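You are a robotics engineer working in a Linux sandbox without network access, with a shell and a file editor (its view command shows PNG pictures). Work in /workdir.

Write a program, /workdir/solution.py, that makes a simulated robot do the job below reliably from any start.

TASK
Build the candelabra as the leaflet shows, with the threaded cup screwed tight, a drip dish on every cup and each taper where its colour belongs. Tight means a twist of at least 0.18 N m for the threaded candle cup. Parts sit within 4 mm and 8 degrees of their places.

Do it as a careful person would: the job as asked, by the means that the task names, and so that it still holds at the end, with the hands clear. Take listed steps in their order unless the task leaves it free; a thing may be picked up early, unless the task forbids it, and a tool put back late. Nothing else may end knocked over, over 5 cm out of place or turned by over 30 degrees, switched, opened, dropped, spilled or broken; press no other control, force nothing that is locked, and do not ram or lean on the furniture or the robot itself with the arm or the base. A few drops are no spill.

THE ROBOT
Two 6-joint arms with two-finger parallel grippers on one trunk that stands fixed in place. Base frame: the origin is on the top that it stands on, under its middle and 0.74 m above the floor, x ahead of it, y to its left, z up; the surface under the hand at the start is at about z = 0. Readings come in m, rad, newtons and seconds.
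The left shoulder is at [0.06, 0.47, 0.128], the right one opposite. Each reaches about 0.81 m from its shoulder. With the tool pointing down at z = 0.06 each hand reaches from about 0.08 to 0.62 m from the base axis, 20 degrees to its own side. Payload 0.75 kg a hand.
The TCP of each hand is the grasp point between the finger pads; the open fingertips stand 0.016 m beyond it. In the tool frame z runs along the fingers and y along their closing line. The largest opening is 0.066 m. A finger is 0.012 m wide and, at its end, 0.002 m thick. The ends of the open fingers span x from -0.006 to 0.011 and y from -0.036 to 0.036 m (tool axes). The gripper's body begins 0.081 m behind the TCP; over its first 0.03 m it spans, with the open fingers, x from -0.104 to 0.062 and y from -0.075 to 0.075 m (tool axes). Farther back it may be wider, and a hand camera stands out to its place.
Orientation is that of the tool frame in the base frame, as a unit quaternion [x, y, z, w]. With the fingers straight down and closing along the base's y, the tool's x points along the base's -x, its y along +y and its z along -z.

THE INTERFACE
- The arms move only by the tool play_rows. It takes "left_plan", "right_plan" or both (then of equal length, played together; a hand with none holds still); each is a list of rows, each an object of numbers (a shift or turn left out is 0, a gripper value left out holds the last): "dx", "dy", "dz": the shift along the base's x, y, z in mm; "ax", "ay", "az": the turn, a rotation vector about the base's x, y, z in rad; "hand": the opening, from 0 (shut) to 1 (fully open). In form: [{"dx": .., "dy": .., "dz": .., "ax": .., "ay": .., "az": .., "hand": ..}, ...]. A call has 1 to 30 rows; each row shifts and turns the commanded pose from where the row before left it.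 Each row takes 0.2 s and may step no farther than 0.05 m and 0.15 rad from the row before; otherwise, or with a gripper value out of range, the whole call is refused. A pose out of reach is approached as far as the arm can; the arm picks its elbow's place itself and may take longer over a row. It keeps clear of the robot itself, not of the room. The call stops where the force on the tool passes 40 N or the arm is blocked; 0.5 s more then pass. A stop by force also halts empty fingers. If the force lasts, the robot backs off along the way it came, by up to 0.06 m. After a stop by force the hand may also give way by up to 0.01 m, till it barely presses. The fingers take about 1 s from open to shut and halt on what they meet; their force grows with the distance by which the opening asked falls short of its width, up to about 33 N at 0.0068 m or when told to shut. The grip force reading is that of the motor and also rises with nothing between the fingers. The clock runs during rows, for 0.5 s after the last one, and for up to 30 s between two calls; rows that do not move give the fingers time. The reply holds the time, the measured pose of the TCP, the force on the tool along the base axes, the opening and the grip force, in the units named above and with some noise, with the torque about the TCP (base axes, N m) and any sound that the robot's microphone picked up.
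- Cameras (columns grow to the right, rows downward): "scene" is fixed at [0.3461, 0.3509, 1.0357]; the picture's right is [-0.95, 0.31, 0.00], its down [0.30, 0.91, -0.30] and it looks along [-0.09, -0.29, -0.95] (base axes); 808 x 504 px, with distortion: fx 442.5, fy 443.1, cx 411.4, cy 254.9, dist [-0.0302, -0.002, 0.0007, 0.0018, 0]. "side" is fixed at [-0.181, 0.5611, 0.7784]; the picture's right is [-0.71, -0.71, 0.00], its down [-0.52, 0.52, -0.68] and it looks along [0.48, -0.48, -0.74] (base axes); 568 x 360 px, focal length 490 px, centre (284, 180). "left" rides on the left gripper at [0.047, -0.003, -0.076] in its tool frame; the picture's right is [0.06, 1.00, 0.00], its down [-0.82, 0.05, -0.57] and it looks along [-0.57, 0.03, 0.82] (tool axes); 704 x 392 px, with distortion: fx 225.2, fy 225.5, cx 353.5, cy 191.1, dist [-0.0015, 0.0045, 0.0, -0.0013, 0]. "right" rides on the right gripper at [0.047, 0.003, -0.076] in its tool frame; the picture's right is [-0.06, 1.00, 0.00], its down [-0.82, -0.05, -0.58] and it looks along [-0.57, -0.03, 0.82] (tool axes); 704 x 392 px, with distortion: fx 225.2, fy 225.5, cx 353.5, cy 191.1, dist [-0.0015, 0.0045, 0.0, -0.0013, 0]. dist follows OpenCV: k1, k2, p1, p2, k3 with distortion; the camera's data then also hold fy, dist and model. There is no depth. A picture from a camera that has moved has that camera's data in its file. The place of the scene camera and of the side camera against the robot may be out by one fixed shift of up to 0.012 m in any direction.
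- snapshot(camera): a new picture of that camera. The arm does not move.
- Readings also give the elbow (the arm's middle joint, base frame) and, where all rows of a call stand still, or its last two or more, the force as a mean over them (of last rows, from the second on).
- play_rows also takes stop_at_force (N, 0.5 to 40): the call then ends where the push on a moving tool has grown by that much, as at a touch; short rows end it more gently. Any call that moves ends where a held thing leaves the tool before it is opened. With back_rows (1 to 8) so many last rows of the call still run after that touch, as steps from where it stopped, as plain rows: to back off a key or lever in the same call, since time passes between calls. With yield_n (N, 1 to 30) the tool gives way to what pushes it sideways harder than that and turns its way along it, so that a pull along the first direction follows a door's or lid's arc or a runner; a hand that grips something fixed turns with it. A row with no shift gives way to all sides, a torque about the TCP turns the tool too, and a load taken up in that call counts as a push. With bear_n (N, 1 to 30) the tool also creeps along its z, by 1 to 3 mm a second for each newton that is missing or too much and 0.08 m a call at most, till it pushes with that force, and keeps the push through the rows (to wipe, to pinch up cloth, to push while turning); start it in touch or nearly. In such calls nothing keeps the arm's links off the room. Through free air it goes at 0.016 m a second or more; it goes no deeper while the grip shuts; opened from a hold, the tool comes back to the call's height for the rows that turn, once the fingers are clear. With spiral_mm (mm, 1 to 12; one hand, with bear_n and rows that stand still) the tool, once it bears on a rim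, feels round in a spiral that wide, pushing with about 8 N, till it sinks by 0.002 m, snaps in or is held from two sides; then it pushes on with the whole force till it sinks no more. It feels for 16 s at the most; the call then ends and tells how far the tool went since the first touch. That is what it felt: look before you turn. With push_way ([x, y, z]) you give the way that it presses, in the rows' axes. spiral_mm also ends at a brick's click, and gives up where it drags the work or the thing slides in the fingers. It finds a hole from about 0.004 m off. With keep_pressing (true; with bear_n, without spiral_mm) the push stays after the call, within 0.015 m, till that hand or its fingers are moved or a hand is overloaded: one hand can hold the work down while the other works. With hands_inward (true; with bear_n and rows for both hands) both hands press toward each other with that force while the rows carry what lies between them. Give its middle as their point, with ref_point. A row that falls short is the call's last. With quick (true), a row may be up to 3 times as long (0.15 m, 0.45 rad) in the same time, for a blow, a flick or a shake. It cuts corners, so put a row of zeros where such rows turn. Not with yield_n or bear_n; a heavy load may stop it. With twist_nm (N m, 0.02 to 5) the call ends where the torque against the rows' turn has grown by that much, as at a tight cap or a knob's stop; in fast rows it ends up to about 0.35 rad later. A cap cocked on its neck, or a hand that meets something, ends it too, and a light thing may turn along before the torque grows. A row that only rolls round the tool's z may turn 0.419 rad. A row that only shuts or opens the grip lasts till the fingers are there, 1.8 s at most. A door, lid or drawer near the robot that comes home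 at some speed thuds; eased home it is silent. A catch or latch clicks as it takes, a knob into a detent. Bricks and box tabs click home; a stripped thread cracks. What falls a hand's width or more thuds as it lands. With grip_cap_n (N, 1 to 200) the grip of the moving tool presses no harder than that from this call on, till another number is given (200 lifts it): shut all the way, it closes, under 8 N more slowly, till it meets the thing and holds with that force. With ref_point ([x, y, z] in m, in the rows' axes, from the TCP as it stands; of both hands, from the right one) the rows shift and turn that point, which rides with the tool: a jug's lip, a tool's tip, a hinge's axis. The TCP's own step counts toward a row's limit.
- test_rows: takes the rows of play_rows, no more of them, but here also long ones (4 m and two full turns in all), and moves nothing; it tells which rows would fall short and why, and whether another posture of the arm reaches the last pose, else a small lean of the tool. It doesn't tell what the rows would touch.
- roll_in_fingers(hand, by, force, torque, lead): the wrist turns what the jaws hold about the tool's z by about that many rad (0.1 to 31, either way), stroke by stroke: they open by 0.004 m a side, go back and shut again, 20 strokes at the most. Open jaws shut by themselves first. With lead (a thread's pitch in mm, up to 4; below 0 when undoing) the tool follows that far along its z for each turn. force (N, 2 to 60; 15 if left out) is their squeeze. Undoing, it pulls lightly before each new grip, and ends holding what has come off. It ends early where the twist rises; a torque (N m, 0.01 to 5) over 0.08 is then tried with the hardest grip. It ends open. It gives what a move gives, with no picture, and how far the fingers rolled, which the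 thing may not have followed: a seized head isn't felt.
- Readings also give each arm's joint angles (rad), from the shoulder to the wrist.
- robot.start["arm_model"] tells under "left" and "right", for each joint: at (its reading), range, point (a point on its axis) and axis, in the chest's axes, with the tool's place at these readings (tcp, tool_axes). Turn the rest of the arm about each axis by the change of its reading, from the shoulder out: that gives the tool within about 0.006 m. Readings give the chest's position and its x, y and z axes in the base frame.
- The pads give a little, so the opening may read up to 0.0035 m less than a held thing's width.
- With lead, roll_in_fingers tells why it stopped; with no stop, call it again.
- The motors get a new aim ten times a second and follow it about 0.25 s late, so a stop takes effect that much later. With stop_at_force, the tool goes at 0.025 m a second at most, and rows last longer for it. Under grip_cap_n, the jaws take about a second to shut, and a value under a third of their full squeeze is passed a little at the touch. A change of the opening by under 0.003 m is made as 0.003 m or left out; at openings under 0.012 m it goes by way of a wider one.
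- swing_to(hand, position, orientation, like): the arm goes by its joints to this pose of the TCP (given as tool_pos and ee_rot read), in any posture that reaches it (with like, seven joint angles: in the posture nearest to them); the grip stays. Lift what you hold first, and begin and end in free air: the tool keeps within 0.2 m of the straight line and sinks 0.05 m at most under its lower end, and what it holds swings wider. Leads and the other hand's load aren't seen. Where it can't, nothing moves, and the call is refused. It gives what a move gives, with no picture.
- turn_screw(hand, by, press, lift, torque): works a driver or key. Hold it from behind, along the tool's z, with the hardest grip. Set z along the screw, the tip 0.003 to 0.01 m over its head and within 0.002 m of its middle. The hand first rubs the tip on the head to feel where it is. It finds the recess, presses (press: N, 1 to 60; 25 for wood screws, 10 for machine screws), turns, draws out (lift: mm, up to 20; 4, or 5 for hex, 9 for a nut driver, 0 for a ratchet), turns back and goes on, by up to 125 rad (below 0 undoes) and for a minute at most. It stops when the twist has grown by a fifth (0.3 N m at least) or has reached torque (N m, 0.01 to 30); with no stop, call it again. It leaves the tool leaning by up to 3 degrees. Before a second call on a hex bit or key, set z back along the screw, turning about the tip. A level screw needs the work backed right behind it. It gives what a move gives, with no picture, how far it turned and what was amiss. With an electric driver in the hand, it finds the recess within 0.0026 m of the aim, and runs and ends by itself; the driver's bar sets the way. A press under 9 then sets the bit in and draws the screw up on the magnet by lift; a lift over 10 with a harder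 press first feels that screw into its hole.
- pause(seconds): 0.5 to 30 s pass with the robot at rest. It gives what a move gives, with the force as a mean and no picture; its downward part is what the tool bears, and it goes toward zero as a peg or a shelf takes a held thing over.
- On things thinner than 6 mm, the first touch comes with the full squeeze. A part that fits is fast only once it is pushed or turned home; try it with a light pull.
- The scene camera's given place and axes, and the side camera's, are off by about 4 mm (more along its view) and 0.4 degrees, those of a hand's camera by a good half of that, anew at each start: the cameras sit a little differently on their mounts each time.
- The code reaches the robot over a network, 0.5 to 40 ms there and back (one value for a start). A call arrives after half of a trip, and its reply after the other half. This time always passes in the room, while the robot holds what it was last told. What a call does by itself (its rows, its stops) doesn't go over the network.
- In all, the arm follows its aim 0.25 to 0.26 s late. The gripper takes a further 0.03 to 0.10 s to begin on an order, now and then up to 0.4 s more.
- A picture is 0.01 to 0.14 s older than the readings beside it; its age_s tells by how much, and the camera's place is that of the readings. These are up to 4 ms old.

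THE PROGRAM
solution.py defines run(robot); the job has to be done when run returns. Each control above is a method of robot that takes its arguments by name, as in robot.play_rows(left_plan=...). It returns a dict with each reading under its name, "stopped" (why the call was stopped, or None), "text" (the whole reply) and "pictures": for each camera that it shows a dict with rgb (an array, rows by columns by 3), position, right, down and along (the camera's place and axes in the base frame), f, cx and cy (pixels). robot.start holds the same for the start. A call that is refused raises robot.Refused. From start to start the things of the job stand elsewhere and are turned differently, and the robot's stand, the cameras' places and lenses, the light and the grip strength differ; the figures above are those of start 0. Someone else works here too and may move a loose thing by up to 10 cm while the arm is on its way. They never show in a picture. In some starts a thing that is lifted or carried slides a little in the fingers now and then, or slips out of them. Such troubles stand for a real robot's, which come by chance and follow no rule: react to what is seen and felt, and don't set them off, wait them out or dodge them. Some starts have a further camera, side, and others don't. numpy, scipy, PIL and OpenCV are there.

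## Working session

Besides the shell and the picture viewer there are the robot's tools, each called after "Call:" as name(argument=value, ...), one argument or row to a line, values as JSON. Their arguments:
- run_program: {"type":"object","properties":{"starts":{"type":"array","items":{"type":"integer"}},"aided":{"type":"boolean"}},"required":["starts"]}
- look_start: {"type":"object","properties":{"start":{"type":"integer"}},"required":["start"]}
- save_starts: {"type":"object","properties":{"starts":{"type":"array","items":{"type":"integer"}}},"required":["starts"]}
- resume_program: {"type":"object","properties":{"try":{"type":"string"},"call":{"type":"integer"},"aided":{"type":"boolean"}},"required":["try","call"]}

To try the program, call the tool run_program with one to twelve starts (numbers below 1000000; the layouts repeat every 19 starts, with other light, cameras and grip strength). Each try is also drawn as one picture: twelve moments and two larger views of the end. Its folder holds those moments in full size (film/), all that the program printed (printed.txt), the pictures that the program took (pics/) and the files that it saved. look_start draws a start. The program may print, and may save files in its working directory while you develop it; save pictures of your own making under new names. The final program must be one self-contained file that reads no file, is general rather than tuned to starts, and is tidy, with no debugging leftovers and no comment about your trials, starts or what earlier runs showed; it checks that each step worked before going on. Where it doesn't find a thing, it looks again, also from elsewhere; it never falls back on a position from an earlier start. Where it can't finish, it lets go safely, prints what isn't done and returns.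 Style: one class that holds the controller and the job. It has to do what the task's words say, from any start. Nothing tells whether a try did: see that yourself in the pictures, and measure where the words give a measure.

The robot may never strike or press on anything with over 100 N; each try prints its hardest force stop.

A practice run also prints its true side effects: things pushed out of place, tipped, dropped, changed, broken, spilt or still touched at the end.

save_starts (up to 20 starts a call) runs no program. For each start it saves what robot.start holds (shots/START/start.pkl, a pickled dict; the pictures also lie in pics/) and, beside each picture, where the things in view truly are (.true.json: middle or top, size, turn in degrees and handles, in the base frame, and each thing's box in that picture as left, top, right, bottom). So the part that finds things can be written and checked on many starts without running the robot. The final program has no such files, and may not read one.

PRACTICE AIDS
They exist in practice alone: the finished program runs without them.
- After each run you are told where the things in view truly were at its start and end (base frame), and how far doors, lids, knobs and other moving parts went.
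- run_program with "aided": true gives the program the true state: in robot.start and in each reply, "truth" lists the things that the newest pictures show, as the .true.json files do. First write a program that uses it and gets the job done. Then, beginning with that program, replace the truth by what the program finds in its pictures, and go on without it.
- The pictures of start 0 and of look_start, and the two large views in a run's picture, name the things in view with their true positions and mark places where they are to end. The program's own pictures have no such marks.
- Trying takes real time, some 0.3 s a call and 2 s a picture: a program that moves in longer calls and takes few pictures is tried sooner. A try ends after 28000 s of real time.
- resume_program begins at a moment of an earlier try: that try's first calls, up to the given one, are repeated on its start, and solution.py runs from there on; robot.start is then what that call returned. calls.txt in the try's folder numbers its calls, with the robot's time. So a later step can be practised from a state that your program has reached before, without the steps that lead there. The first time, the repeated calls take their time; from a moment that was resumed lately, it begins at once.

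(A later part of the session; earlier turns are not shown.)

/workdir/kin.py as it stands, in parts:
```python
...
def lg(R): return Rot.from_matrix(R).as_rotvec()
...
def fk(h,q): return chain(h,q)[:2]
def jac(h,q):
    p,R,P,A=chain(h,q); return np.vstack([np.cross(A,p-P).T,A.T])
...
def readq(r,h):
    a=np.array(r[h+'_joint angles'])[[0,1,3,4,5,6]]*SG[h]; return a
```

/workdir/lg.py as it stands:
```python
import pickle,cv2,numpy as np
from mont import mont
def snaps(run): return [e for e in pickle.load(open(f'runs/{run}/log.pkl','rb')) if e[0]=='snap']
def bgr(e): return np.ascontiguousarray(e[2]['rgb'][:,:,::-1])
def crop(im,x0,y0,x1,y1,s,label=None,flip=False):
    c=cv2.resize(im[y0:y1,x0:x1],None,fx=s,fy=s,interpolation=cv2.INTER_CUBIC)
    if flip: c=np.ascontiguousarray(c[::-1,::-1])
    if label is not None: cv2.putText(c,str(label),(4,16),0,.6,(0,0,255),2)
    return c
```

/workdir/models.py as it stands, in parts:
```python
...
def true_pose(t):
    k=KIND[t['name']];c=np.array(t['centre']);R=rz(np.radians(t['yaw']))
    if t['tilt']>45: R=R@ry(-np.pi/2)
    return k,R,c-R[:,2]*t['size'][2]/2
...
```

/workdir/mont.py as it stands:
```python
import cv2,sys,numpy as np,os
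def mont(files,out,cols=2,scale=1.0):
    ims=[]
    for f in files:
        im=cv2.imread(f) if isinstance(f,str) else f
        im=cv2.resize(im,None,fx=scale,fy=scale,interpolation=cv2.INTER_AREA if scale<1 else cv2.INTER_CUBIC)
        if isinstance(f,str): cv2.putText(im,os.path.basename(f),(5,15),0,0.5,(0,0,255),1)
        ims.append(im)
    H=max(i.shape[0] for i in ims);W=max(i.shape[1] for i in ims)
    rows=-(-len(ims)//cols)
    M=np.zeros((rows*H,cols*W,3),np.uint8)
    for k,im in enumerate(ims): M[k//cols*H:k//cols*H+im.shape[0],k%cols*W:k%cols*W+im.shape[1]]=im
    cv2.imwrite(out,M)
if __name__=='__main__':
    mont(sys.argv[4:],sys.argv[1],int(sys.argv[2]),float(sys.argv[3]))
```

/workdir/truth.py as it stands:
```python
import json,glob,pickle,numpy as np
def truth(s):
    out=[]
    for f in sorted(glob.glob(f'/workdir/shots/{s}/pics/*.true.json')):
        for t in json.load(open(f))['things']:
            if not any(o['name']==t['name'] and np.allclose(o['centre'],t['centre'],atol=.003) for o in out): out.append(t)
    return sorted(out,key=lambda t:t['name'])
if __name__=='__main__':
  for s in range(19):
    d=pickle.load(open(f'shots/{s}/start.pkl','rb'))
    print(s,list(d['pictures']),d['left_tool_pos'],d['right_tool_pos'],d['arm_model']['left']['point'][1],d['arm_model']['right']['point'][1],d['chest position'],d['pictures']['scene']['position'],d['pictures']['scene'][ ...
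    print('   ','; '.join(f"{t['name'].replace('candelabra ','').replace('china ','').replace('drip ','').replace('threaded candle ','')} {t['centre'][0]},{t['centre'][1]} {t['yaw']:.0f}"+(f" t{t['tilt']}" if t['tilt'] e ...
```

```bash
cd /workdir && cat > a6.py <<'EOF'
from kin import *
import pickle
o=pickle.load(open('runs/008_start3/out.pkl','rb'));h='left'
f=lambda v:' '.join('%6.1f'%x for x in v)
q0=o[0][0]
for q,r in o:
    a=readq(r,h);p,R=fk(h,a);J=jac(h,a)
    W=np.r_[[1/.00003]*3,[1/.0006]*3];e=np.r_[r[h+'_tool_pos']-p,lg(Rot.from_quat(r[h+'_ee_rot']).as_matrix()@R.T)]
    a2=a+np.linalg.lstsq(np.vstack([J*W[:,None],np.eye(6)/.0003]),np.r_[e*W,np.zeros(6)],rcond=None)[0]
    tau=J.T@np.r_[r.get(h+'_mean force',r[h+'_wrist_force']),r[h+'_ft_torque']]
    print(f((q-q0)*1000),'|',f((a2-q0)*1000),'|',' '.join('%5.2f'%x for x in tau))
EOF
python a6.py | awk 'NR%2==0||NR>54'
```

```text
   0.5    1.0    0.7    0.5    0.7    0.5 |    7.4    6.6   -1.1  -14.8    2.9    9.2 |  0.09 -0.37 -1.06  0.06 -0.59 -0.02
   1.5    3.0    2.1    1.5    2.1    1.5 |    7.4    6.1    1.0  -14.9    2.1    9.2 | -0.13 -0.67 -1.46 -0.05 -0.69 -0.01
   2.5    5.0    3.5    2.5    3.5    2.5 |    7.9    5.7    1.1  -13.2    9.2   11.2 | -0.13 -0.41 -0.54 -0.12 -0.16 -0.01
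   3.5    7.0    4.9    3.5    4.9    3.5 |    7.6    7.0    1.6  -12.1    9.6   11.1 | -0.05 -0.15  0.20 -0.08  0.09 -0.04
   4.5    9.0    6.3    4.5    6.3    4.5 |   11.0    6.8    2.1  -12.5   10.0   15.0 | -0.18 -0.53 -0.72 -0.10 -0.24 -0.03
   5.5   11.0    7.7    5.5    7.7    5.5 |   10.9    6.8    2.7  -10.7   14.2   14.5 | -0.10 -0.03  0.62  0.00  0.40  0.03
   6.5   13.0    9.1    6.5    9.1    6.5 |   13.6    7.3    2.9  -12.0   14.4   16.2 | -0.25 -0.57 -0.47 -0.07 -0.13  0.01
   7.5   15.0   10.5    7.5   10.5    7.5 |   13.0    6.8    6.2   -5.4   13.8   16.0 | -0.07 -0.92 -0.91 -0.06 -0.19  0.03
   8.5   17.0   11.9    8.5   11.9    8.5 |   13.2   10.8    5.7   -5.4   18.2   16.0 | -0.16 -0.54 -0.04 -0.08  0.24 -0.01
   9.5   19.0   13.3    9.5   13.3    9.5 |   14.2   11.5    8.1   -5.3   19.0   16.2 | -0.20 -0.40  0.07 -0.08  0.10 -0.02
   9.5  -17.0    5.3    9.5    9.3    9.5 |   15.1    9.5    4.6   -5.3   20.8   17.9 | -0.13  1.52  0.98 -0.02 -0.07 -0.00
   8.5  -19.0    3.9    8.5    7.9    8.5 |   15.0    9.1    2.2   -5.3   20.5   17.9 |  0.02  1.28  0.80  0.05 -0.01  0.06
   7.5  -21.0    2.5    7.5    6.5    7.5 |   14.7    8.2    0.2   -5.3   20.6   17.8 |  0.25  1.28  0.80  0.14  0.01  0.02
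   6.5  -23.0    1.1    6.5    5.1    6.5 |   15.3    6.5   -0.1  -10.1   13.5   17.7 | -0.09  0.99  0.13  0.02 -0.41  0.02
   5.5  -25.0   -0.3    5.5    3.7    5.5 |   14.8    3.6   -0.8  -10.0   13.7   18.2 |  0.12  1.14  0.23  0.10 -0.45  0.01
   4.5  -27.0   -1.7    4.5    2.3    4.5 |   12.0    1.3   -3.7  -10.2   14.5   16.0 |  0.16  1.38  0.71  0.11 -0.04  0.02
   3.5  -29.0   -3.1    3.5    0.9    3.5 |    9.7    1.0   -4.9   -9.9   13.4   13.1 | -0.00  1.04 -0.01 -0.01 -0.51 -0.01
   2.5  -31.0   -4.5    2.5   -0.5    2.5 |    9.4   -5.1   -5.9  -12.0    9.0   13.3 |  0.01  0.85 -0.17  0.04 -0.51  0.01
   1.5  -33.0   -5.9    1.5   -1.9    1.5 |    9.7   -5.8  -11.8  -12.0   11.4   13.3 | -0.07  1.48  1.13  0.05 -0.02  0.02
   0.5  -35.0   -7.3    0.5   -3.3    0.5 |    8.2   -7.6  -12.9  -11.8    7.1   12.9 |  0.19  0.80 -0.12  0.09 -0.46  0.01
  -0.5  -37.0   -8.7   -0.5   -4.7   -0.5 |    8.0   -8.8  -13.6  -16.8    7.0   13.3 |  0.16  0.96  0.35  0.15 -0.25  0.02
  -1.5  -39.0  -10.1   -1.5   -6.1   -1.5 |    7.4  -10.3  -13.3  -17.1    3.8   12.8 |  0.05  0.94 -0.18  0.04 -0.56  0.02
  -2.5  -41.0  -11.5   -2.5   -7.5   -2.5 |    6.6  -11.1  -17.8  -17.0    1.8   13.2 |  0.13  0.53 -0.94  0.03 -0.84  0.01
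  -3.5  -43.0  -12.9   -3.5   -8.9   -3.5 |    4.2  -12.2  -17.9  -17.2    0.2   11.1 | -0.04  0.90 -0.23 -0.08 -0.57 -0.04
  -4.5  -45.0  -14.3   -4.5  -10.3   -4.5 |    2.4  -13.4  -19.8  -17.2    0.4    9.1 |  0.17  1.39  0.75  0.02 -0.12 -0.03
  -5.5  -47.0  -15.7   -5.5  -11.7   -5.5 |    3.3  -15.8  -21.4  -24.2   -2.8    8.7 |  0.08  1.14  0.19  0.02 -0.40 -0.01
  -6.5  -49.0  -17.1   -6.5  -13.1   -6.5 |    3.3  -18.2  -21.7  -23.6   -3.7    9.3 |  0.07  0.85 -0.23  0.03 -0.58  0.02
  -6.5  -49.0  -17.1   -6.5  -13.1   -6.5 |    2.1  -20.2  -23.0  -22.5   -3.1    9.0 |  0.04  0.83 -0.23  0.00 -0.57  0.01
  -6.5  -49.0  -17.1   -6.5  -13.1   -6.5 |    2.4  -22.1  -23.7  -22.5   -3.5    9.0 |  0.09  0.70 -0.43  0.01 -0.67  0.01
  -6.5  -49.0  -17.1   -6.5  -13.1   -6.5 |    2.2  -23.1  -24.6  -22.4   -3.2    9.0 |  0.11  0.57 -0.48  0.01 -0.66 -0.02
```

```bash
cd /workdir && cat > a7.py <<'EOF'
import json,cv2,numpy as np,glob
from mont import mont
rows=[]
for name in ['drip dish','china bead','china collar','threaded candle cup','blue taper','pink taper','cream taper']:
  for cams in (['scene'],['left','right']):
    if cams[0]!='scene' and name not in('drip dish','china collar','cream taper'): continue
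    row=[]
    for s in range(19):
        best=None
        for cam in cams:
            im=cv2.imread(f'shots/{s}/pics/000_{cam}.png')
            for t in json.load(open(f'shots/{s}/pics/000_{cam}.true.json'))['things']:
                if t['name']==name:
                    b=t['box'];a=(b[2]-b[0])*(b[3]-b[1])
                    if best is None or a>best[0]: best=(a,b,im)
        if best is None: row.append(np.zeros((64,64,3),np.uint8));continue
        a,b,im=best;w=max(b[2]-b[0],b[3]-b[1])*1.4+4
        M=np.array([[64/w,0,32-(b[0]+b[2])/2*64/w],[0,64/w,32-(b[1]+b[3])/2*64/w]])
        row.append(cv2.warpAffine(im,M,(64,64),flags=cv2.INTER_CUBIC))
    rows.append(np.hstack(row))
cv2.imwrite('v/a.png',np.vstack(rows))
EOF
python a7.py
```

```text
Traceback (most recent call last):
  File "/workdir/a7.py", line 14, in <module>
    b=t['box'];a=(b[2]-b[0])*(b[3]-b[1])
      ~^^^^^^^
KeyError: 'box'
```

View /workdir/v/a.png

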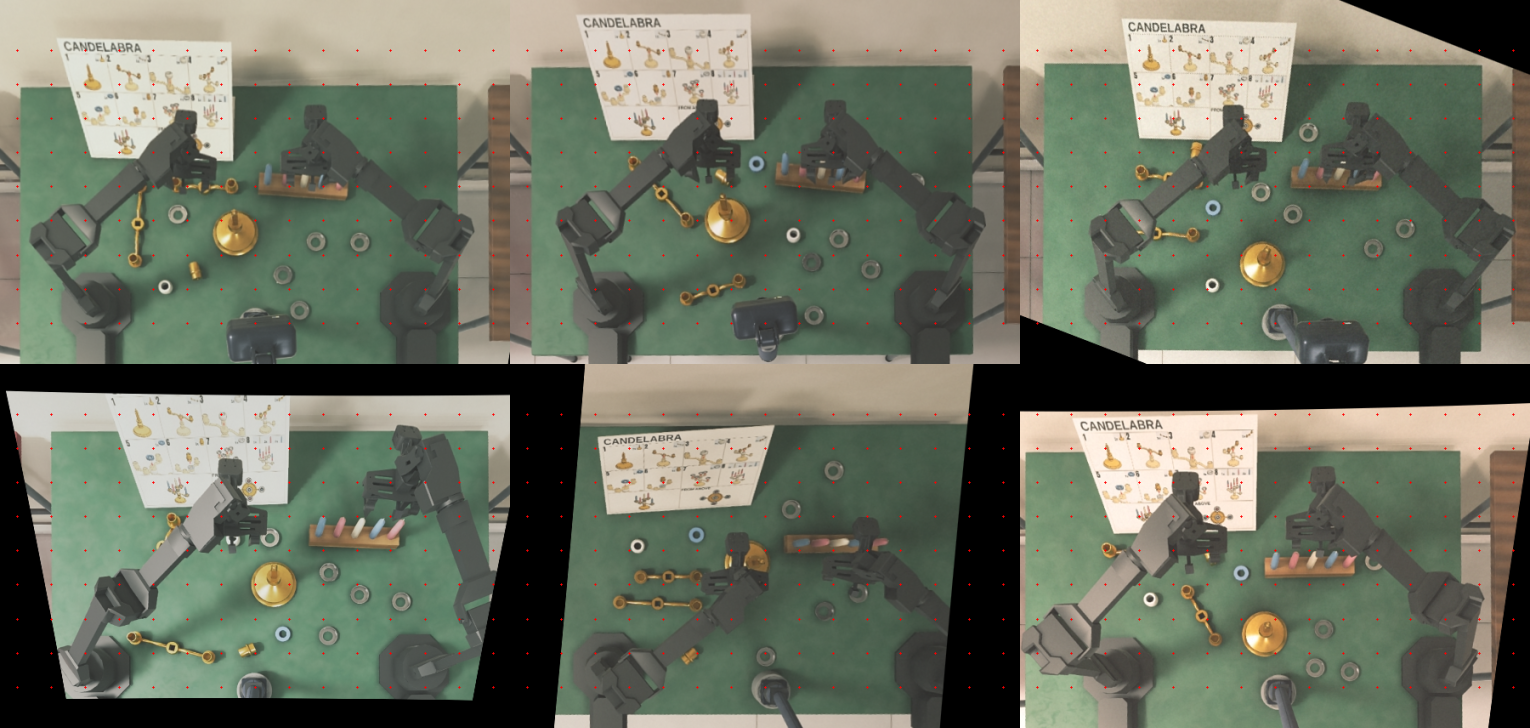

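```bash
cd /workdir && sed -i "s/if t\['name'\]==name:/if t['name']==name and 'box' in t:/" a7.py && python a7.py
```

```text
(no output)
```

View /workdir/v/a.png

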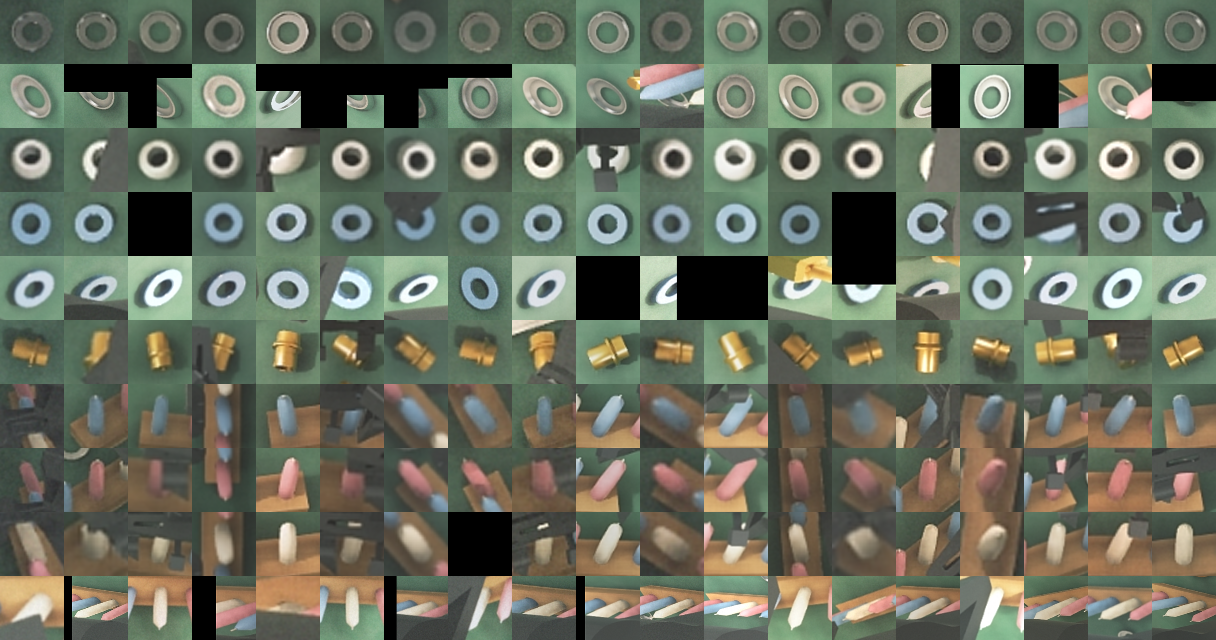

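```bash
cd /workdir && cat > a8.py <<'EOF'
from ba import *
views,worlds=pickle.load(open('ba.pkl','rb'))
def sil(c,k,R,t,Rc,pc):
    m=M[k];X=(m.V@R.T+t-pc)@Rc;im=np.zeros((c.H,c.W),np.uint8)
    if X[:,2].min()<.02: return im
    uv=c.px(X)
    if np.abs(uv).max()>3000: return im
    for q in uv[m.Q]: cv2.fillConvexPoly(im,np.round(q*4).astype(np.int32),1,shift=2)
    return im
data=[]
def add(c,objs,names,Rc,pc,tag,er):
    f=cv2.GaussianBlur(c.rgb.astype(np.float32),(0,0),.8)
    g=(f[...,1]>f[...,0]*1.08)&(f[...,1]>f[...,2]*1.04);tab=np.median(f[g],0)
    if g.mean()<.05: return
    out={'table':f[g][::200]}
    for (k,R,t),n in zip(objs,names):
        m=cv2.erode(sil(c,k,R,t,Rc,pc),np.ones((er,er),np.uint8))>0
        if m.sum()>10:
            n='brass' if k in('foot','long','short','cup') else n
            p=f[m];p=p[np.random.randint(len(p),size=40)];out[n]=np.vstack([out.get(n,np.zeros((0,3))),p])
    data.append((tag,tab,out))
for s in range(19):
    d=pickle.load(open(f'shots/{s}/start.pkl','rb'))
    for cam in('scene','side'):
        T=[t for t in json.load(open(f'shots/{s}/pics/000_{cam}.true.json'))['things']];c=Cam(d['pictures'][cam])
        add(c,[true_pose(t) for t in T],[t['name'] for t in T],c.R,c.p,cam,3)
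    print(s,[ (np.median((lambda f:f[(f[...,1]>f[...,0]*1.08)&(f[...,1]>f[...,2]*1.04)])(d['pictures'][c]['rgb'].astype(float)),0)).astype(int).tolist() for c in d['pictures']])
for v in views[::2]: add(v['c'],v['objs'],[t['name'] for t in truth(v['s'])],v['R'],v['p'],'hand',5)
pickle.dump(data,open('col.pkl','wb'))
EOF
python a8.py; python -c "import matplotlib; print(matplotlib.__version__)"
cat > a9.py <<'EOF'
import pickle,numpy as np,cv2
data=pickle.load(open('col.pkl','rb'))
col={'table':(0,160,0),'brass':(0,160,255),'drip dish':(90,90,90),'china bead':(255,0,255),'china collar':(255,200,0),'blue taper':(255,0,0),'pink taper':(0,0,255),'cream taper':(0,220,220)}
ims=[]
for tags in(('scene','side'),('hand',)):
    a=np.full((420,520,3),255,np.uint8);b=a.copy()
    for im in(a,b):
        for k in np.arange(-1,1.6,.25): cv2.line(im,(int(160+k*240),0),(int(160+k*240),420),(200,200,200) if k else (0,0,0));
        for k in np.arange(-2,2,.25): cv2.line(im,(0,int(140-k*240)),(520,int(140-k*240)),(200,200,200) if k else (0,0,0))
    for tag,tab,out in data:
        if tag not in tags: continue
        for n,p in out.items():
            l=np.log((p+5)/(tab+5))[::3 if n in('table','brass') else 2]
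            for x in l:
                cv2.circle(a,(int(160+(x[0]-x[1])*240),int(140-(x[2]-x[1])*240)),1,col[n],-1)
                cv2.circle(b,(int(160+(x[0]-x[1])*240),int(140-(x[1]-.75)*240*.75)),1,col[n],-1)
    ims.append(np.hstack([a,b]))
cv2.imwrite('v/a.png',np.vstack(ims))
EOF
python a9.py
```

```text
0 [[77, 99, 86], [121, 161, 131], [106, 139, 114], [82, 111, 91]]
1 [[84, 111, 91], [96, 129, 103], [122, 160, 128], [90, 118, 97]]
2 [[88, 116, 94], [117, 147, 116], [131, 167, 134], [97, 120, 95]]
3 [[70, 90, 77], [131, 170, 136], [100, 126, 105], [87, 113, 93]]
4 [[100, 126, 101], [131, 169, 137], [119, 148, 116], [78, 99, 80]]
5 [[80, 102, 84], [122, 162, 130], [139, 176, 143], [89, 119, 100]]
6 [[78, 99, 86], [126, 165, 130], [101, 132, 109], [91, 119, 97]]
7 [[84, 104, 86], [112, 149, 120], [95, 123, 101], [87, 116, 95]]
8 [[90, 116, 93], [134, 173, 138], [109, 144, 117], [90, 117, 95]]
9 [[102, 139, 112], [112, 148, 121], [129, 170, 140], [97, 126, 104]]
10 [[78, 96, 82], [146, 185, 147], [118, 152, 122], [94, 121, 98]]
11 [[116, 154, 123], [124, 159, 127], [148, 193, 160], [91, 120, 98]]
12 [[77, 97, 79], [133, 170, 131], [107, 136, 110], [83, 103, 85]]
13 [[85, 106, 89], [109, 142, 110], [127, 159, 121], [98, 118, 90]]
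14 [[97, 122, 98], [124, 151, 114], [117, 147, 117], [89, 112, 91]]
15 [[81, 100, 84], [132, 177, 141], [117, 150, 117], [98, 132, 109]]
16 [[103, 134, 108], [120, 154, 124], [119, 151, 117], [82, 99, 84]]
17 [[102, 124, 99], [116, 153, 122], [107, 142, 119], [81, 107, 88]]
18 [[92, 121, 99], [116, 153, 119], [100, 130, 104], [88, 119, 99]]Traceback (most recent call last):
  File "<string>", line 1, in <module>
    import matplotlib; print(matplotlib.__version__)
    ^^^^^^^^^^^^^^^^^
ModuleNotFoundError: No module named 'matplotlib'
```

View /workdir/v/a.png

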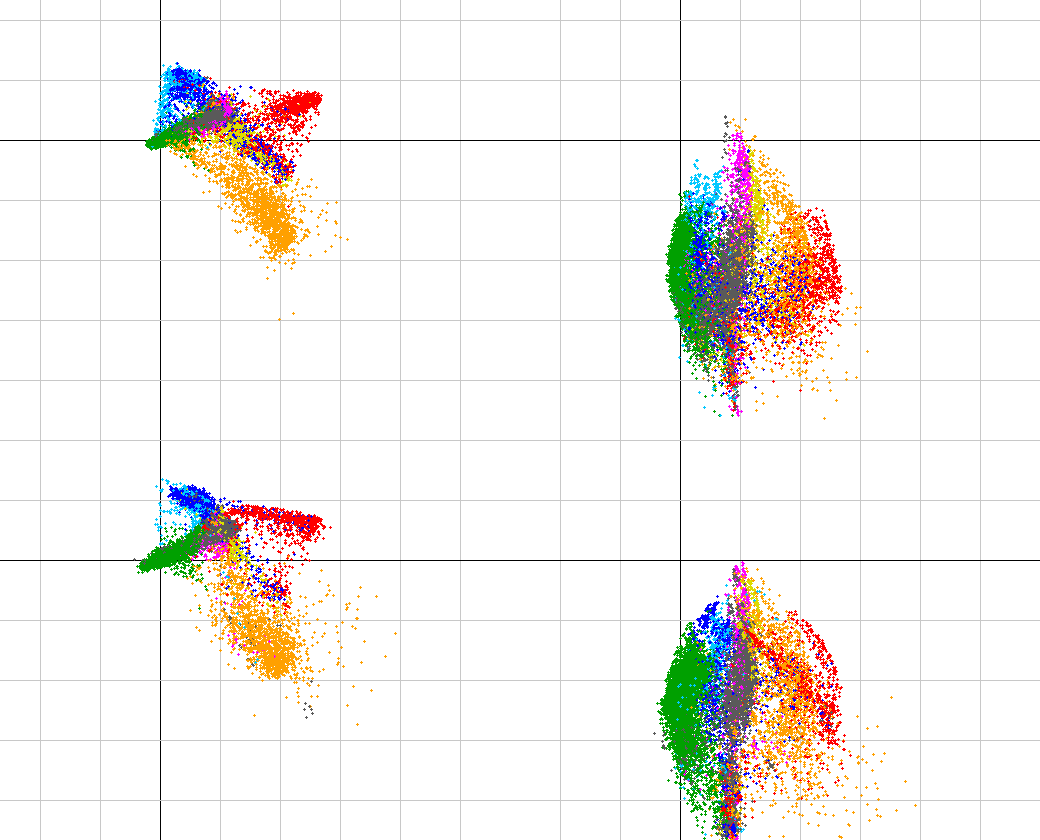

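```bash
mkdir -p /workdir/src && cd /workdir
cat > src/p1.py <<'EOF'
"""Builds the candelabra of the leaflet with a two-armed robot.

The parts are found by their colour and outline, and their known shapes are then fitted to the edges
in the pictures.  One Kalman filter holds the poses of the parts together with the errors of the arms
and cameras, so that a hand can be steered by what its own camera sees.
"""
from functools import lru_cache
from types import SimpleNamespace as Record

import cv2
import numpy as np
from scipy.spatial import cKDTree
from scipy.spatial.transform import Rotation

MM = 0.001
DEGREE = np.pi / 180

# The arms: waist, shoulder, elbow, forearm roll, wrist pitch, wrist roll.
UPPER_ARM = np.array([0.0595, 0.0, 0.3])
FOREARM = 0.3
HAND_LENGTH = 0.2
JOINT_SIGNS = {"left": np.array([-1, 1, 1, -1, 1, -1]), "right": np.ones(6)}
JOINT_LOW = np.array([-2.6, -1.7, 0.36, -2.4, 0.3, -2.9])
JOINT_HIGH = np.array([2.6, 1.15, 2.95, 2.4, 2.1, 2.9])
JOINT_FRICTION = np.array([2, 17, 3, 1, 2, 3]) * 0.001  # rad by which a moving joint trails its aim
FULL_OPENING = 66 * MM
FINGERTIP = 16 * MM

# Errors of an arm: joint offsets, sag, backlash, a part that wanders with the posture, base and tool.
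ARM_SPREAD = 0.001 * np.array([25, 25, 25, 30, 30, 60, 8, 15, 30, 30, 2, 2, 2, 2, 2, 2,
                               2, 2, 3, 4, 4, 5, 4, 4, 3, 2, 2, 2])
BACKLASH, WANDER, BASE, TOOL = slice(10, 16), slice(16, 22), slice(22, 25), slice(25, 28)

# Colours as stretches between two values of log red/green, log blue/green and log brightness, all
# taken against the green of the table.
COLOURS = {
    "table": [((0.02, 0.01, -0.5), (0.0, 0.0, 0.0)), ((-0.03, -0.02, 0.0), (0.06, 0.03, 0.35))],
    "grey": [((0.19, 0.10, -0.1), (0.26, 0.13, 0.5))],
    "white": [((0.25, 0.11, 0.45), (0.26, 0.14, 0.9))],
    "blue": [((0.04, 0.28, 0.1), (0.14, 0.22, 0.0)), ((0.04, 0.27, 0.5), (0.17, 0.19, 0.45))],
    "pink": [((0.64, 0.17, 0.0), (0.38, 0.18, 0.4)), ((0.64, 0.17, 0.2), (0.48, 0.14, -0.2))],
    "cream": [((0.32, 0.0, 0.1), (0.29, 0.07, 0.7))],
    "brass": [((0.52, -0.42, 0.1), (0.3, -0.1, 0.6)), ((0.45, -0.3, -0.2), (0.32, -0.14, -0.1)),
              ((0.48, -0.42, 0.4), (0.3, -0.3, 0.5))],
    "wood": [((0.54, -0.13, 0.0), (0.42, -0.05, -0.3)), ((0.52, -0.14, 0.2), (0.38, -0.06, 0.4))],
}
COLOUR_SPREAD = np.array([0.05, 0.05, 0.22], np.float32)


def shift(x, y, z):
    pose = np.eye(4)
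    pose[:3, 3] = x, y, z
    return pose


def turn(x, y, z):
    """The pose that turns by the given rotation vector."""
    pose = np.eye(4)
    pose[:3, :3] = cv2.Rodrigues(np.array([x, y, z], float))[0]
    return pose


def inverse(pose):
    return np.linalg.inv(pose)


def moved(pose, points):
    return points @ pose[:3, :3].T + pose[:3, 3]


def nudged(pose, twist):
    """The pose shifted by twist[:3] and turned about its own origin by twist[3:]."""
    result = turn(*twist[3:]) @ pose
    result[:3, 3] = pose[:3, 3] + twist[:3]
    return result


def difference(pose, other):
    """The twist that nudges `other` into `pose`."""
    rotation = Rotation.from_matrix(pose[:3, :3] @ other[:3, :3].T)
    return np.r_[pose[:3, 3] - other[:3, 3], rotation.as_rotvec()]


def carry(lever):
    """The matrix that moves a twist's point of reference by the lever."""
    matrix = np.eye(6)
    matrix[:3, 3:] = np.cross(lever, np.eye(3))
    return matrix


def both(pose):
    """The matrix that turns both halves of a twist as the pose does."""
    return np.kron(np.eye(2), pose[:3, :3])


def spread(across, up=0.0, tilt=0.0, spin=0.0):
    """Standard deviations of a twist, given in mm and degrees."""
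    return np.array([across * MM, across * MM, up * MM, tilt * DEGREE, tilt * DEGREE, spin * DEGREE])


def pointing(tilt):
    """The tool with its fingers down, leaning by `tilt` towards +x, closing along y."""
    return turn(0, np.pi - tilt, 0)


def arm_chain(shoulder, angles):
    """The tool's pose, and a point on and the direction of each joint's axis."""
    waist = turn(0, 0, angles[0])
    elbow = shoulder + moved(waist @ turn(0, angles[1], 0), UPPER_ARM)
    forearm = waist @ turn(0, angles[1] + angles[2], 0) @ turn(0, 0, angles[3])
    wrist = elbow + FOREARM * forearm[:3, 2]
    tool = forearm @ turn(0, angles[4], 0) @ turn(0, 0, angles[5])
    tool[:3, 3] = wrist + HAND_LENGTH * tool[:3, 2]
    points = np.array([shoulder, shoulder, elbow, wrist, wrist, wrist])
    axes = np.array([waist[:3, 2], waist[:3, 1], waist[:3, 1], forearm[:3, 2], forearm[:3, 1], tool[:3, 2]])
    return tool, points, axes


def arm_jacobian(tool, points, axes):
    return np.vstack([np.cross(axes, tool[:3, 3] - points).T, axes.T])


def arm_angles(shoulder, tool):
    """The joint angles for a pose of the tool; a pose too far away gives the stretched arm."""
    x, y, z = tool[:3, 3] - HAND_LENGTH * tool[:3, 2] - shoulder
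    upper, kink = np.hypot(UPPER_ARM[0], UPPER_ARM[2]), np.arctan2(UPPER_ARM[0], UPPER_ARM[2])
    cosine = (x * x + y * y + z * z - upper ** 2 - FOREARM ** 2) / (2 * upper * FOREARM)
    bend = np.arccos(min(max(cosine, -1.0), 1.0))
    waist = np.arctan2(y, x)
    lean = np.arctan2(np.hypot(x, y), z) - np.arctan2(FOREARM * np.sin(bend), upper + FOREARM * np.cos(bend))
    rest = (turn(0, 0, waist) @ turn(0, lean + bend, 0)).T @ tool
    return np.array([waist, lean - kink, bend + kink, np.arctan2(rest[1, 2], rest[0, 2]),
                     np.arccos(min(max(rest[2, 2], -1.0), 1.0)), np.arctan2(rest[2, 1], -rest[2, 0])])


def gravity_load(tool, points, axes):
    """Rough torques of the links' own weight about shoulder, elbow, forearm roll and wrist pitch."""
    masses = (((points[1] + points[2]) / 2, 0.8, 2), ((points[2] + points[3]) / 2, 0.7, 3),
              (points[3] + 0.08 * tool[:3, 2], 0.9, 6))
    load = np.zeros(6)
    for middle, mass, joints in masses:
        lever = middle - points[:joints]
        load[:joints] += 9.81 * mass * (lever[:, 0] * axes[:joints, 1] - lever[:, 1] * axes[:joints, 0])
    return load[1:5]


EOF
cat > src/p2.py <<'EOF'
def ring(radius, z, count=40):
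    angles = np.arange(count) * 2 * np.pi / count
    return np.c_[radius * np.cos(angles), radius * np.sin(angles), np.full(count, z)]


def lathe(profile, count=40):
    return np.array([ring(radius, z, count) for radius, z in profile])


def square_ring(half, z):
    points = ring(1, z)
    points[:, :2] *= half / np.abs(points[:, :2]).max(axis=1, keepdims=True)
    return points


def octagon(half, flat, z):
    quarter = [np.array([[half, -flat, z], [half, flat, z]])]
    return np.vstack([moved(turn(0, 0, side * np.pi / 2), quarter[0]) for side in range(4)])


def prism(sections):
    """A closed solid through rectangles (x0, x1, y0, y1, z)."""
    rings = np.array([[[x1, y0, z], [x1, y1, z], [x0, y1, z], [x0, y0, z]] for x0, x1, y0, y1, z in sections], float)
    return np.array([np.tile(rings[0].mean(axis=0), (4, 1)), *rings, np.tile(rings[-1].mean(axis=0), (4, 1))])


def branch_lofts(reach):
    """An arm of the candelabra: a hub with a square hole, two curved rods and two cups."""
    hub = np.array([square_ring(8.25, 18.1), square_ring(8.25, 2), square_ring(10.25, 0), ring(17.2, 0),
                    ring(18, 4), ring(18, 14), ring(17.2, 18.1), square_ring(8.25, 18.1)])
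    cup = lathe([(0, 0), (8.5, 0), (8.5, 11.3), (19.1, 18.7), (19.1, 20.2), (13.5, 20.2), (13.5, 46),
                 (10.6, 46), (10.6, 22), (0, 22)], 32)
    along = np.r_[17 + (reach - 17) * np.array([0, 0.12, 0.25, 0.4, 0.55, 0.7]), reach - 8]
    heights = np.array([11.9, 16, 19.6, 17.4, 13.3, 9.9, 7])
    slopes = np.arctan(np.gradient(heights, along))
    rod = np.array([moved(shift(x, 0, z) @ turn(0, np.pi / 2 - slope, 0), ring(3.75, 0, 16))
                    for x, z, slope in zip(along, heights, slopes)])
    return [hub, cup + [reach, 0, 0], cup - [reach, 0, 0], rod, rod * [-1, -1, 1]]


def lofts_of(kind):
    """The surfaces of a kind of thing in mm, each a stack of closed rings."""
    if kind in ("long arm", "short arm"):
        return branch_lofts(110 if kind == "long arm" else 80)
    if kind.endswith("finger") or kind.endswith("fingertip"):
        lofts = [prism([(-11.9, 20.3, 0, 27.9, -44), (-1.8, 8.15, 0, 1.75, 16)]),
                 prism([(-16, 28, 0, 34, -66), (-14, 28, 0, 34, -52), (-11, 17, 0, 34, -40)])]
        if kind.endswith("tip"):
            lofts = [prism([(-8.2, 15.8, 0, 18.3, -22), (-1.8, 8.15, 0, 1.75, 16)])[1:]]
        return lofts if kind.startswith("first") else [(loft * [1, -1, 1])[:, ::-1] for loft in lofts]
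    return {
        "foot": [lathe([(0, 0), (66.3, 0), (66.3, 6.4), (57.6, 11.3), (10.6, 39.4), (10.6, 41.7), (20, 62.4),
                        (12.4, 75), (12.4, 78), (19.1, 82.7), (19.1, 87.7), (0, 87.7)], 48)],
        "post": [np.array([octagon(7.95, 6.5, 0), octagon(7.95, 6.5, 63.4), octagon(5.9, 4.4, 67.7),
                           octagon(0, 0, 67.7)]), lathe([(3.7, 67.7), (3.7, 80.7), (2, 82), (0, 82)], 16)],
        "bead": [lathe([(10.6, 24), (10.6, 0), (16.5, 0), (19.7, 6), (20.3, 12), (19.7, 18), (16.5, 24), (10.6, 24)])],
        "collar": [lathe([(10.8, 9.8), (10.8, 0), (21.9, 0), (21.9, 9.8), (10.8, 9.8)])],
        "cup": [lathe([(0, 10), (3.5, 10), (3.5, 1.5), (5.4, 0), (14.9, 0), (14.9, 13.2), (19, 17.1), (19, 20.2),
                       (13.55, 20.2), (13.55, 46), (10.6, 46), (10.6, 22), (0, 22)])],
        "dish": [lathe([(14.7, 1.5), (14.7, 0), (24.5, 0), (27.3, 2), (27.3, 9), (25.5, 9), (22, 2.2), (14.7, 1.5)])],
        "taper": [lathe([(0, 0), (10, 0), (9.1, 106), (1.6, 120), (0, 120)], 32)],
        "rack": [prism([(-25, 25, -130, 130, 0), (-25, 25, -130, 130, 30)])],
        "leaflet": [prism([(0, 2, -210, 210, 0), (100, 102, -210, 210, 280)])],
        "trunk": [lathe([(0, 0), (48, 0), (48, 30), (22, 60), (22, 700), (0, 700)], 16)],
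    }[kind]


def surface_points(corners, spacing):
    """Points at about the given spacing on quadrilaterals."""
    points = []
    for a, b, c, d in corners:
        counts = [int(np.linalg.norm(side) / spacing) + 2 for side in (np.maximum(abs(b - a), abs(c - d)), d - a)]
        u, v = np.linspace(0, 1, counts[0])[:, None, None], np.linspace(0, 1, counts[1])[None, :, None]
        points.append(((a + u * (b - a)) * (1 - v) + (d + u * (c - d)) * v).reshape(-1, 3))
    points = np.vstack(points)
    return points[np.unique(np.round(points / spacing), axis=0, return_index=True)[1]]


@lru_cache(maxsize=None)
def shape_of(kind):
    """The mesh of a kind of thing in metres, with its edges and a cloud of points on its surface."""
    vertices, quads = np.zeros((0, 3)), []
    for loft in lofts_of(kind):
        index = len(vertices) + np.arange(loft.shape[0] * loft.shape[1]).reshape(loft.shape[:2])
        after = np.roll(index, -1, axis=1)
        quads.append(np.stack([index[:-1], after[:-1], after[1:], index[1:]], axis=-1).reshape(-1, 4))
        vertices = np.vstack([vertices, loft.reshape(-1, 3) * MM])
    quads = np.vstack(quads)
    corners = vertices[quads]
    normals = np.cross(corners[:, 2] - corners[:, 0], corners[:, 3] - corners[:, 1])
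    normals /= np.linalg.norm(normals, axis=1, keepdims=True)
    same = np.unique(np.round(vertices * 1e6) + 0.0, axis=0, return_inverse=True)[1].ravel()
    ends = np.c_[quads.ravel(), np.roll(quads, -1, axis=1).ravel()]
    key = same[ends].min(axis=1) * len(vertices) + same[ends].max(axis=1)
    order = np.argsort(key, kind="stable")
    order = order[same[ends[order, 0]] != same[ends[order, 1]]]
    shared = np.flatnonzero(np.diff(key[order]) == 0)
    faces = np.c_[order[shared], order[shared + 1]] // 4
    creased = (normals[faces[:, 0]] * normals[faces[:, 1]]).sum(axis=1) < np.cos(28 * DEGREE)
    low, high = vertices.min(axis=0), vertices.max(axis=0)
    return Record(vertices=vertices, quads=quads, normals=normals, centres=corners.mean(axis=1), faces=faces,
                  edges=ends[order[shared]], creased=creased, middle=(low + high) / 2,
                  radius=np.linalg.norm(high - low) / 2,
                  cloud=surface_points(corners, (10 if kind in ("leaflet", "trunk") else 4) * MM))


def make_view(picture):
    """A picture with its lens, its gradients and its colours against the table's green."""
    rgb = picture["rgb"].astype(np.float32)
    image, soft = cv2.GaussianBlur(rgb, (0, 0), 0.7), cv2.GaussianBlur(rgb, (0, 0), 1.2)
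    across, down = cv2.Sobel(soft, -1, 1, 0) / 8, cv2.Sobel(soft, -1, 0, 1) / 8
    red, green, blue = np.moveaxis(np.log(image + 5), 2, 0)
    tints = np.dstack([red - green, blue - green, green])
    table = (tints[..., 0] < -0.1) & (tints[..., 1] < -0.05) & (tints[..., 1] > -0.45)
    tints -= np.median(tints[table], axis=0) if table.mean() > 0.01 else np.float32([-0.25, -0.17, 5.0])
    return Record(image=image, tints=tints, size=np.array(rgb.shape[1::-1]), colours={},
                  gradients=np.dstack([(a * b).sum(axis=2) for a, b in ((across, across), (across, down), (down, down))]),
                  focal=np.array([picture["f"], picture.get("fy", picture["f"])]),
                  centre=np.array([picture["cx"], picture["cy"]]) - 0.5, lens=np.array(picture.get("dist", np.zeros(5))))


def camera_pose(picture):
    pose = shift(*picture["position"])
    left, _, right = np.linalg.svd(np.array([picture["right"], picture["down"], picture["along"]], float).T)
    pose[:3, :3] = left @ right
    return pose


def colour_map(view, colour):
    """For each pixel, how likely it shows the colour rather than the table or anything else."""
    def closeness(name):
        nearest = np.inf
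        for start, end in np.float32(COLOURS[name]) / COLOUR_SPREAD:
            offset, way = view.tints / COLOUR_SPREAD - start, end - start
            offset -= np.clip(offset @ way / (way @ way), 0, 1)[..., None] * way
            nearest = np.minimum(nearest, np.einsum("ijk,ijk->ij", offset, offset))
        return np.exp(-nearest / 2)

    if "table" not in view.colours:
        view.colours["table"] = closeness("table")
    if colour not in view.colours:
        own = closeness(colour)
        view.colours[colour] = own / (own + view.colours["table"] + 0.08)
    return view.colours[colour]


def project(view, points):
    """The pixels of points that are given in the camera's frame."""
    depth = np.maximum(points[..., 2], 1e-3)
    x, y = points[..., 0] / depth, points[..., 1] / depth
    k1, k2, p1, p2, k3 = view.lens
    square = np.minimum(x * x + y * y, 4)
    gain = 1 + square * (k1 + square * (k2 + square * k3))
    return np.stack([x * gain + 2 * p1 * x * y + p2 * (square + 2 * x * x),
                     y * gain + 2 * p2 * x * y + p1 * (square + 2 * y * y)], axis=-1) * view.focal + view.centre


def in_picture(view, points, border=4):
    pixels = project(view, points)
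    return (points[..., 2] > 0.02) & (pixels > border).all(axis=-1) & (pixels < view.size - border - 1).all(axis=-1)


def sample(image, pixels):
    return cv2.remap(image, np.float32(pixels), None, cv2.INTER_LINEAR, borderMode=cv2.BORDER_CONSTANT)


def screen(shape, pose):
    """The faces of a shape that look at the camera; `pose` is in the camera's frame."""
    normals = shape.normals @ pose[:3, :3].T
    corners = moved(pose, shape.vertices)[shape.quads]
    offsets = (normals * corners.mean(axis=1)).sum(axis=1)
    front = (offsets < 0) & (corners[..., 2] > 0.005).all(axis=1)
    flat = corners[front, :, :2] / corners[front, :, 2:]
    return Record(flat=flat, low=flat.min(axis=1), high=flat.max(axis=1), normals=normals[front], offsets=offsets[front])


def hidden(screens, points):
    """Which points, given in the camera's frame, lie behind one of the screens."""
    result = np.zeros(len(points), bool)
    flat = points[:, :2] / points[:, 2:]
    for faces in screens:
        if not len(faces.flat):
            continue
        near = np.flatnonzero(((flat > faces.low.min(axis=0)) & (flat < faces.high.max(axis=0))).all(axis=1) & ~result)
        x, y = flat[near, :1], flat[near, 1:]
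        point, face = np.nonzero((x >= faces.low[:, 0]) & (x <= faces.high[:, 0])
                                 & (y >= faces.low[:, 1]) & (y <= faces.high[:, 1]))
        point, corners = near[point], faces.flat[face]
        sides, arrows = np.roll(corners, -1, axis=1) - corners, flat[point, None] - corners
        inside = (sides[..., 0] * arrows[..., 1] - sides[..., 1] * arrows[..., 0] <= 1e-12).all(axis=1)
        share = faces.offsets[face] / np.minimum((points[point] * faces.normals[face]).sum(axis=1), -1e-12)
        result[point[inside & ((1 - share) * np.linalg.norm(points[point], axis=1) > 1.2 * MM)]] = True
    return result


def contour(view, shape, pose, screens, most=400):
    """Visible points on a shape's silhouette and creases, with their outward normals in the picture."""
    front = ((inverse(pose)[:3, 3] - shape.centres) * shape.normals).sum(axis=1)[shape.faces] > 0
    rim = front[:, 0] != front[:, 1]
    vertices = moved(pose, shape.vertices)
    chosen = np.flatnonzero((rim | front[:, 0] & shape.creased) & (vertices[shape.edges, 2] > 0.02).all(axis=1))
    ends = project(view, vertices)[shape.edges[chosen]]
    lengths = np.minimum(np.linalg.norm(ends[:, 1] - ends[:, 0], axis=1), 400) + 1e-9
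    step = max(2.0, lengths.sum() / most / 2)
    marks = np.arange(step / 2, lengths.sum(), step)
    which = np.searchsorted(np.cumsum(lengths), marks)
    share = ((np.cumsum(lengths)[which] - marks) / lengths[which])[:, None]
    chosen = chosen[which]
    start, end = vertices[shape.edges[chosen, 0]], vertices[shape.edges[chosen, 1]]
    points = start * share + end * (1 - share)
    keep = in_picture(view, points)
    keep[keep] = ~hidden([screen(shape, pose), *screens], points[keep])
    chosen, points, tangents = chosen[keep], points[keep], (end - start)[keep]
    pixels = project(view, points)
    normals = (project(view, points + 1e-3 * tangents) - pixels)[:, ::-1] * [1, -1]
    normals /= np.linalg.norm(normals, axis=1, keepdims=True) + 1e-12
    outward = shape.normals[shape.faces[chosen]].sum(axis=1) @ pose[:3, :3].T
    normals[((project(view, points + 1e-5 * outward) - pixels) * normals).sum(axis=1) < 0] *= -1
    beside = points + np.c_[2 * normals / view.focal * points[:, 2:], np.zeros(len(points))]
    return Record(points=moved(inverse(pose), points), normals=normals, rim=rim[chosen],
                  outline=rim[chosen] & ~hidden([screen(shape, pose)], 3 * beside))


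def likeness(view, colours, line, pixels):
    """Scores placings (rows of pixels) of a contour by the colour step and the edge along it."""
    inner, outer = sample(colours, pixels - 1.3 * line.normals), sample(colours, pixels + 1.7 * line.normals)
    x, y = line.normals.T
    strength = np.einsum("ijk,jk->ij", sample(view.gradients, pixels), np.float32(np.c_[x * x, 2 * x * y, y * y]))
    edge = np.sqrt(np.clip(strength, 0, 100)) / 10
    step = (inner - outer) @ line.outline / max(line.outline.sum(), 0.2 * len(x))
    return (step + edge[:, line.rim].sum(axis=1) / max(line.rim.sum(), 1)) / 2


def nearest_edges(view, pixels, normals, reach):
    """How far along its normal the likeliest edge lies from each pixel, and how strong that edge is."""
    steps = np.arange(-reach - 1, reach + 1.01, 0.5)
    lines = pixels[:, None] + steps[:, None] * normals[:, None]
    profile = sum(sample(view.image, lines + side * normals[:, None, ::-1] * [1, -1]) for side in (-1, 0, 1)) / 3
    slope = np.linalg.norm(profile[:, 2:] - profile[:, :-2], axis=2)
    before, peak, after, steps = slope[:, :-2], slope[:, 1:-1], slope[:, 2:], steps[2:-2]
    merit = ((peak >= before) & (peak > after)) * np.minimum(peak, 40) * np.exp(-0.5 * (steps / (0.6 * reach)) ** 2)
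    best = np.arange(len(merit)), merit.argmax(axis=1)
    fraction = (before - after)[best] / np.minimum((before - 2 * peak + after)[best], -1e-6)
    return steps[best[1]] + 0.25 * np.clip(fraction, -1, 1), np.where(merit[best] > 0, peak[best], 0)


def pixel_jacobian(view, pose, points):
    """How the pixels of a shape's points move with a twist of its pose."""
    seen = moved(pose, points)
    by_shift = np.stack([project(view, seen + 1e-6 * axis) - project(view, seen) for axis in np.eye(3)], axis=2) * 1e6
    return np.dstack([by_shift, np.cross((seen - pose[:3, 3])[:, None], by_shift)])


def edge_evidence(view, pose, line, reach):
    """The normal equations that pull a contour onto the picture's edges, and the share that lies on them."""
    pixels = project(view, moved(pose, line.points))
    gaps, strengths = nearest_edges(view, pixels, line.normals, reach)
    weights = np.clip((strengths - 3) / 12, 0, 1) / (1 + (gaps / (0.3 * reach)) ** 2) ** 2
    rows = np.einsum("ij,ijk->ik", line.normals, pixel_jacobian(view, pose, line.points))
    agreement = ((np.abs(gaps) < 0.9) & (strengths > 4))[line.rim].sum() / max(line.rim.sum(), 1)
    return rows.T @ (rows * weights[:, None]), rows.T @ (gaps * weights), agreement


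EOF
cat > a10.py <<'EOF'
import pickle,json
exec(open('src/p1.py').read()+open('src/p2.py').read())
from truth import truth
from mont import mont
def unproj(view,C,uv,z):
    K=np.array([[view.focal[0],0,view.centre[0]],[0,view.focal[1],view.centre[1]],[0,0,1]])
    d=C[:3,:3]@np.r_[cv2.undistortPoints(np.array([[uv]],float),K,view.lens.astype(float)).ravel(),1]
    return C[:3,3]+d*(z-C[2,3])/d[2]
if __name__=='__main__':
  ims=[]
  for s,c in((4,'scene'),(4,'side'),(15,'scene'),(15,'side')):
    d=pickle.load(open(f'shots/{s}/start.pkl','rb'));im=d['pictures'][c]['rgb'][:,:,::-1].copy()
    for x in range(0,im.shape[1],50):
        for y in range(0,im.shape[0],50): im[y,x]=(0,0,255)
    ims.append(im)
  cv2.imwrite('v/a.png',np.vstack([np.hstack([ims[i],np.pad(ims[i+1],((0,144),(0,0),(0,0)))]) for i in(0,2)]))
EOF
python a10.py
```

```text
(no output)
```

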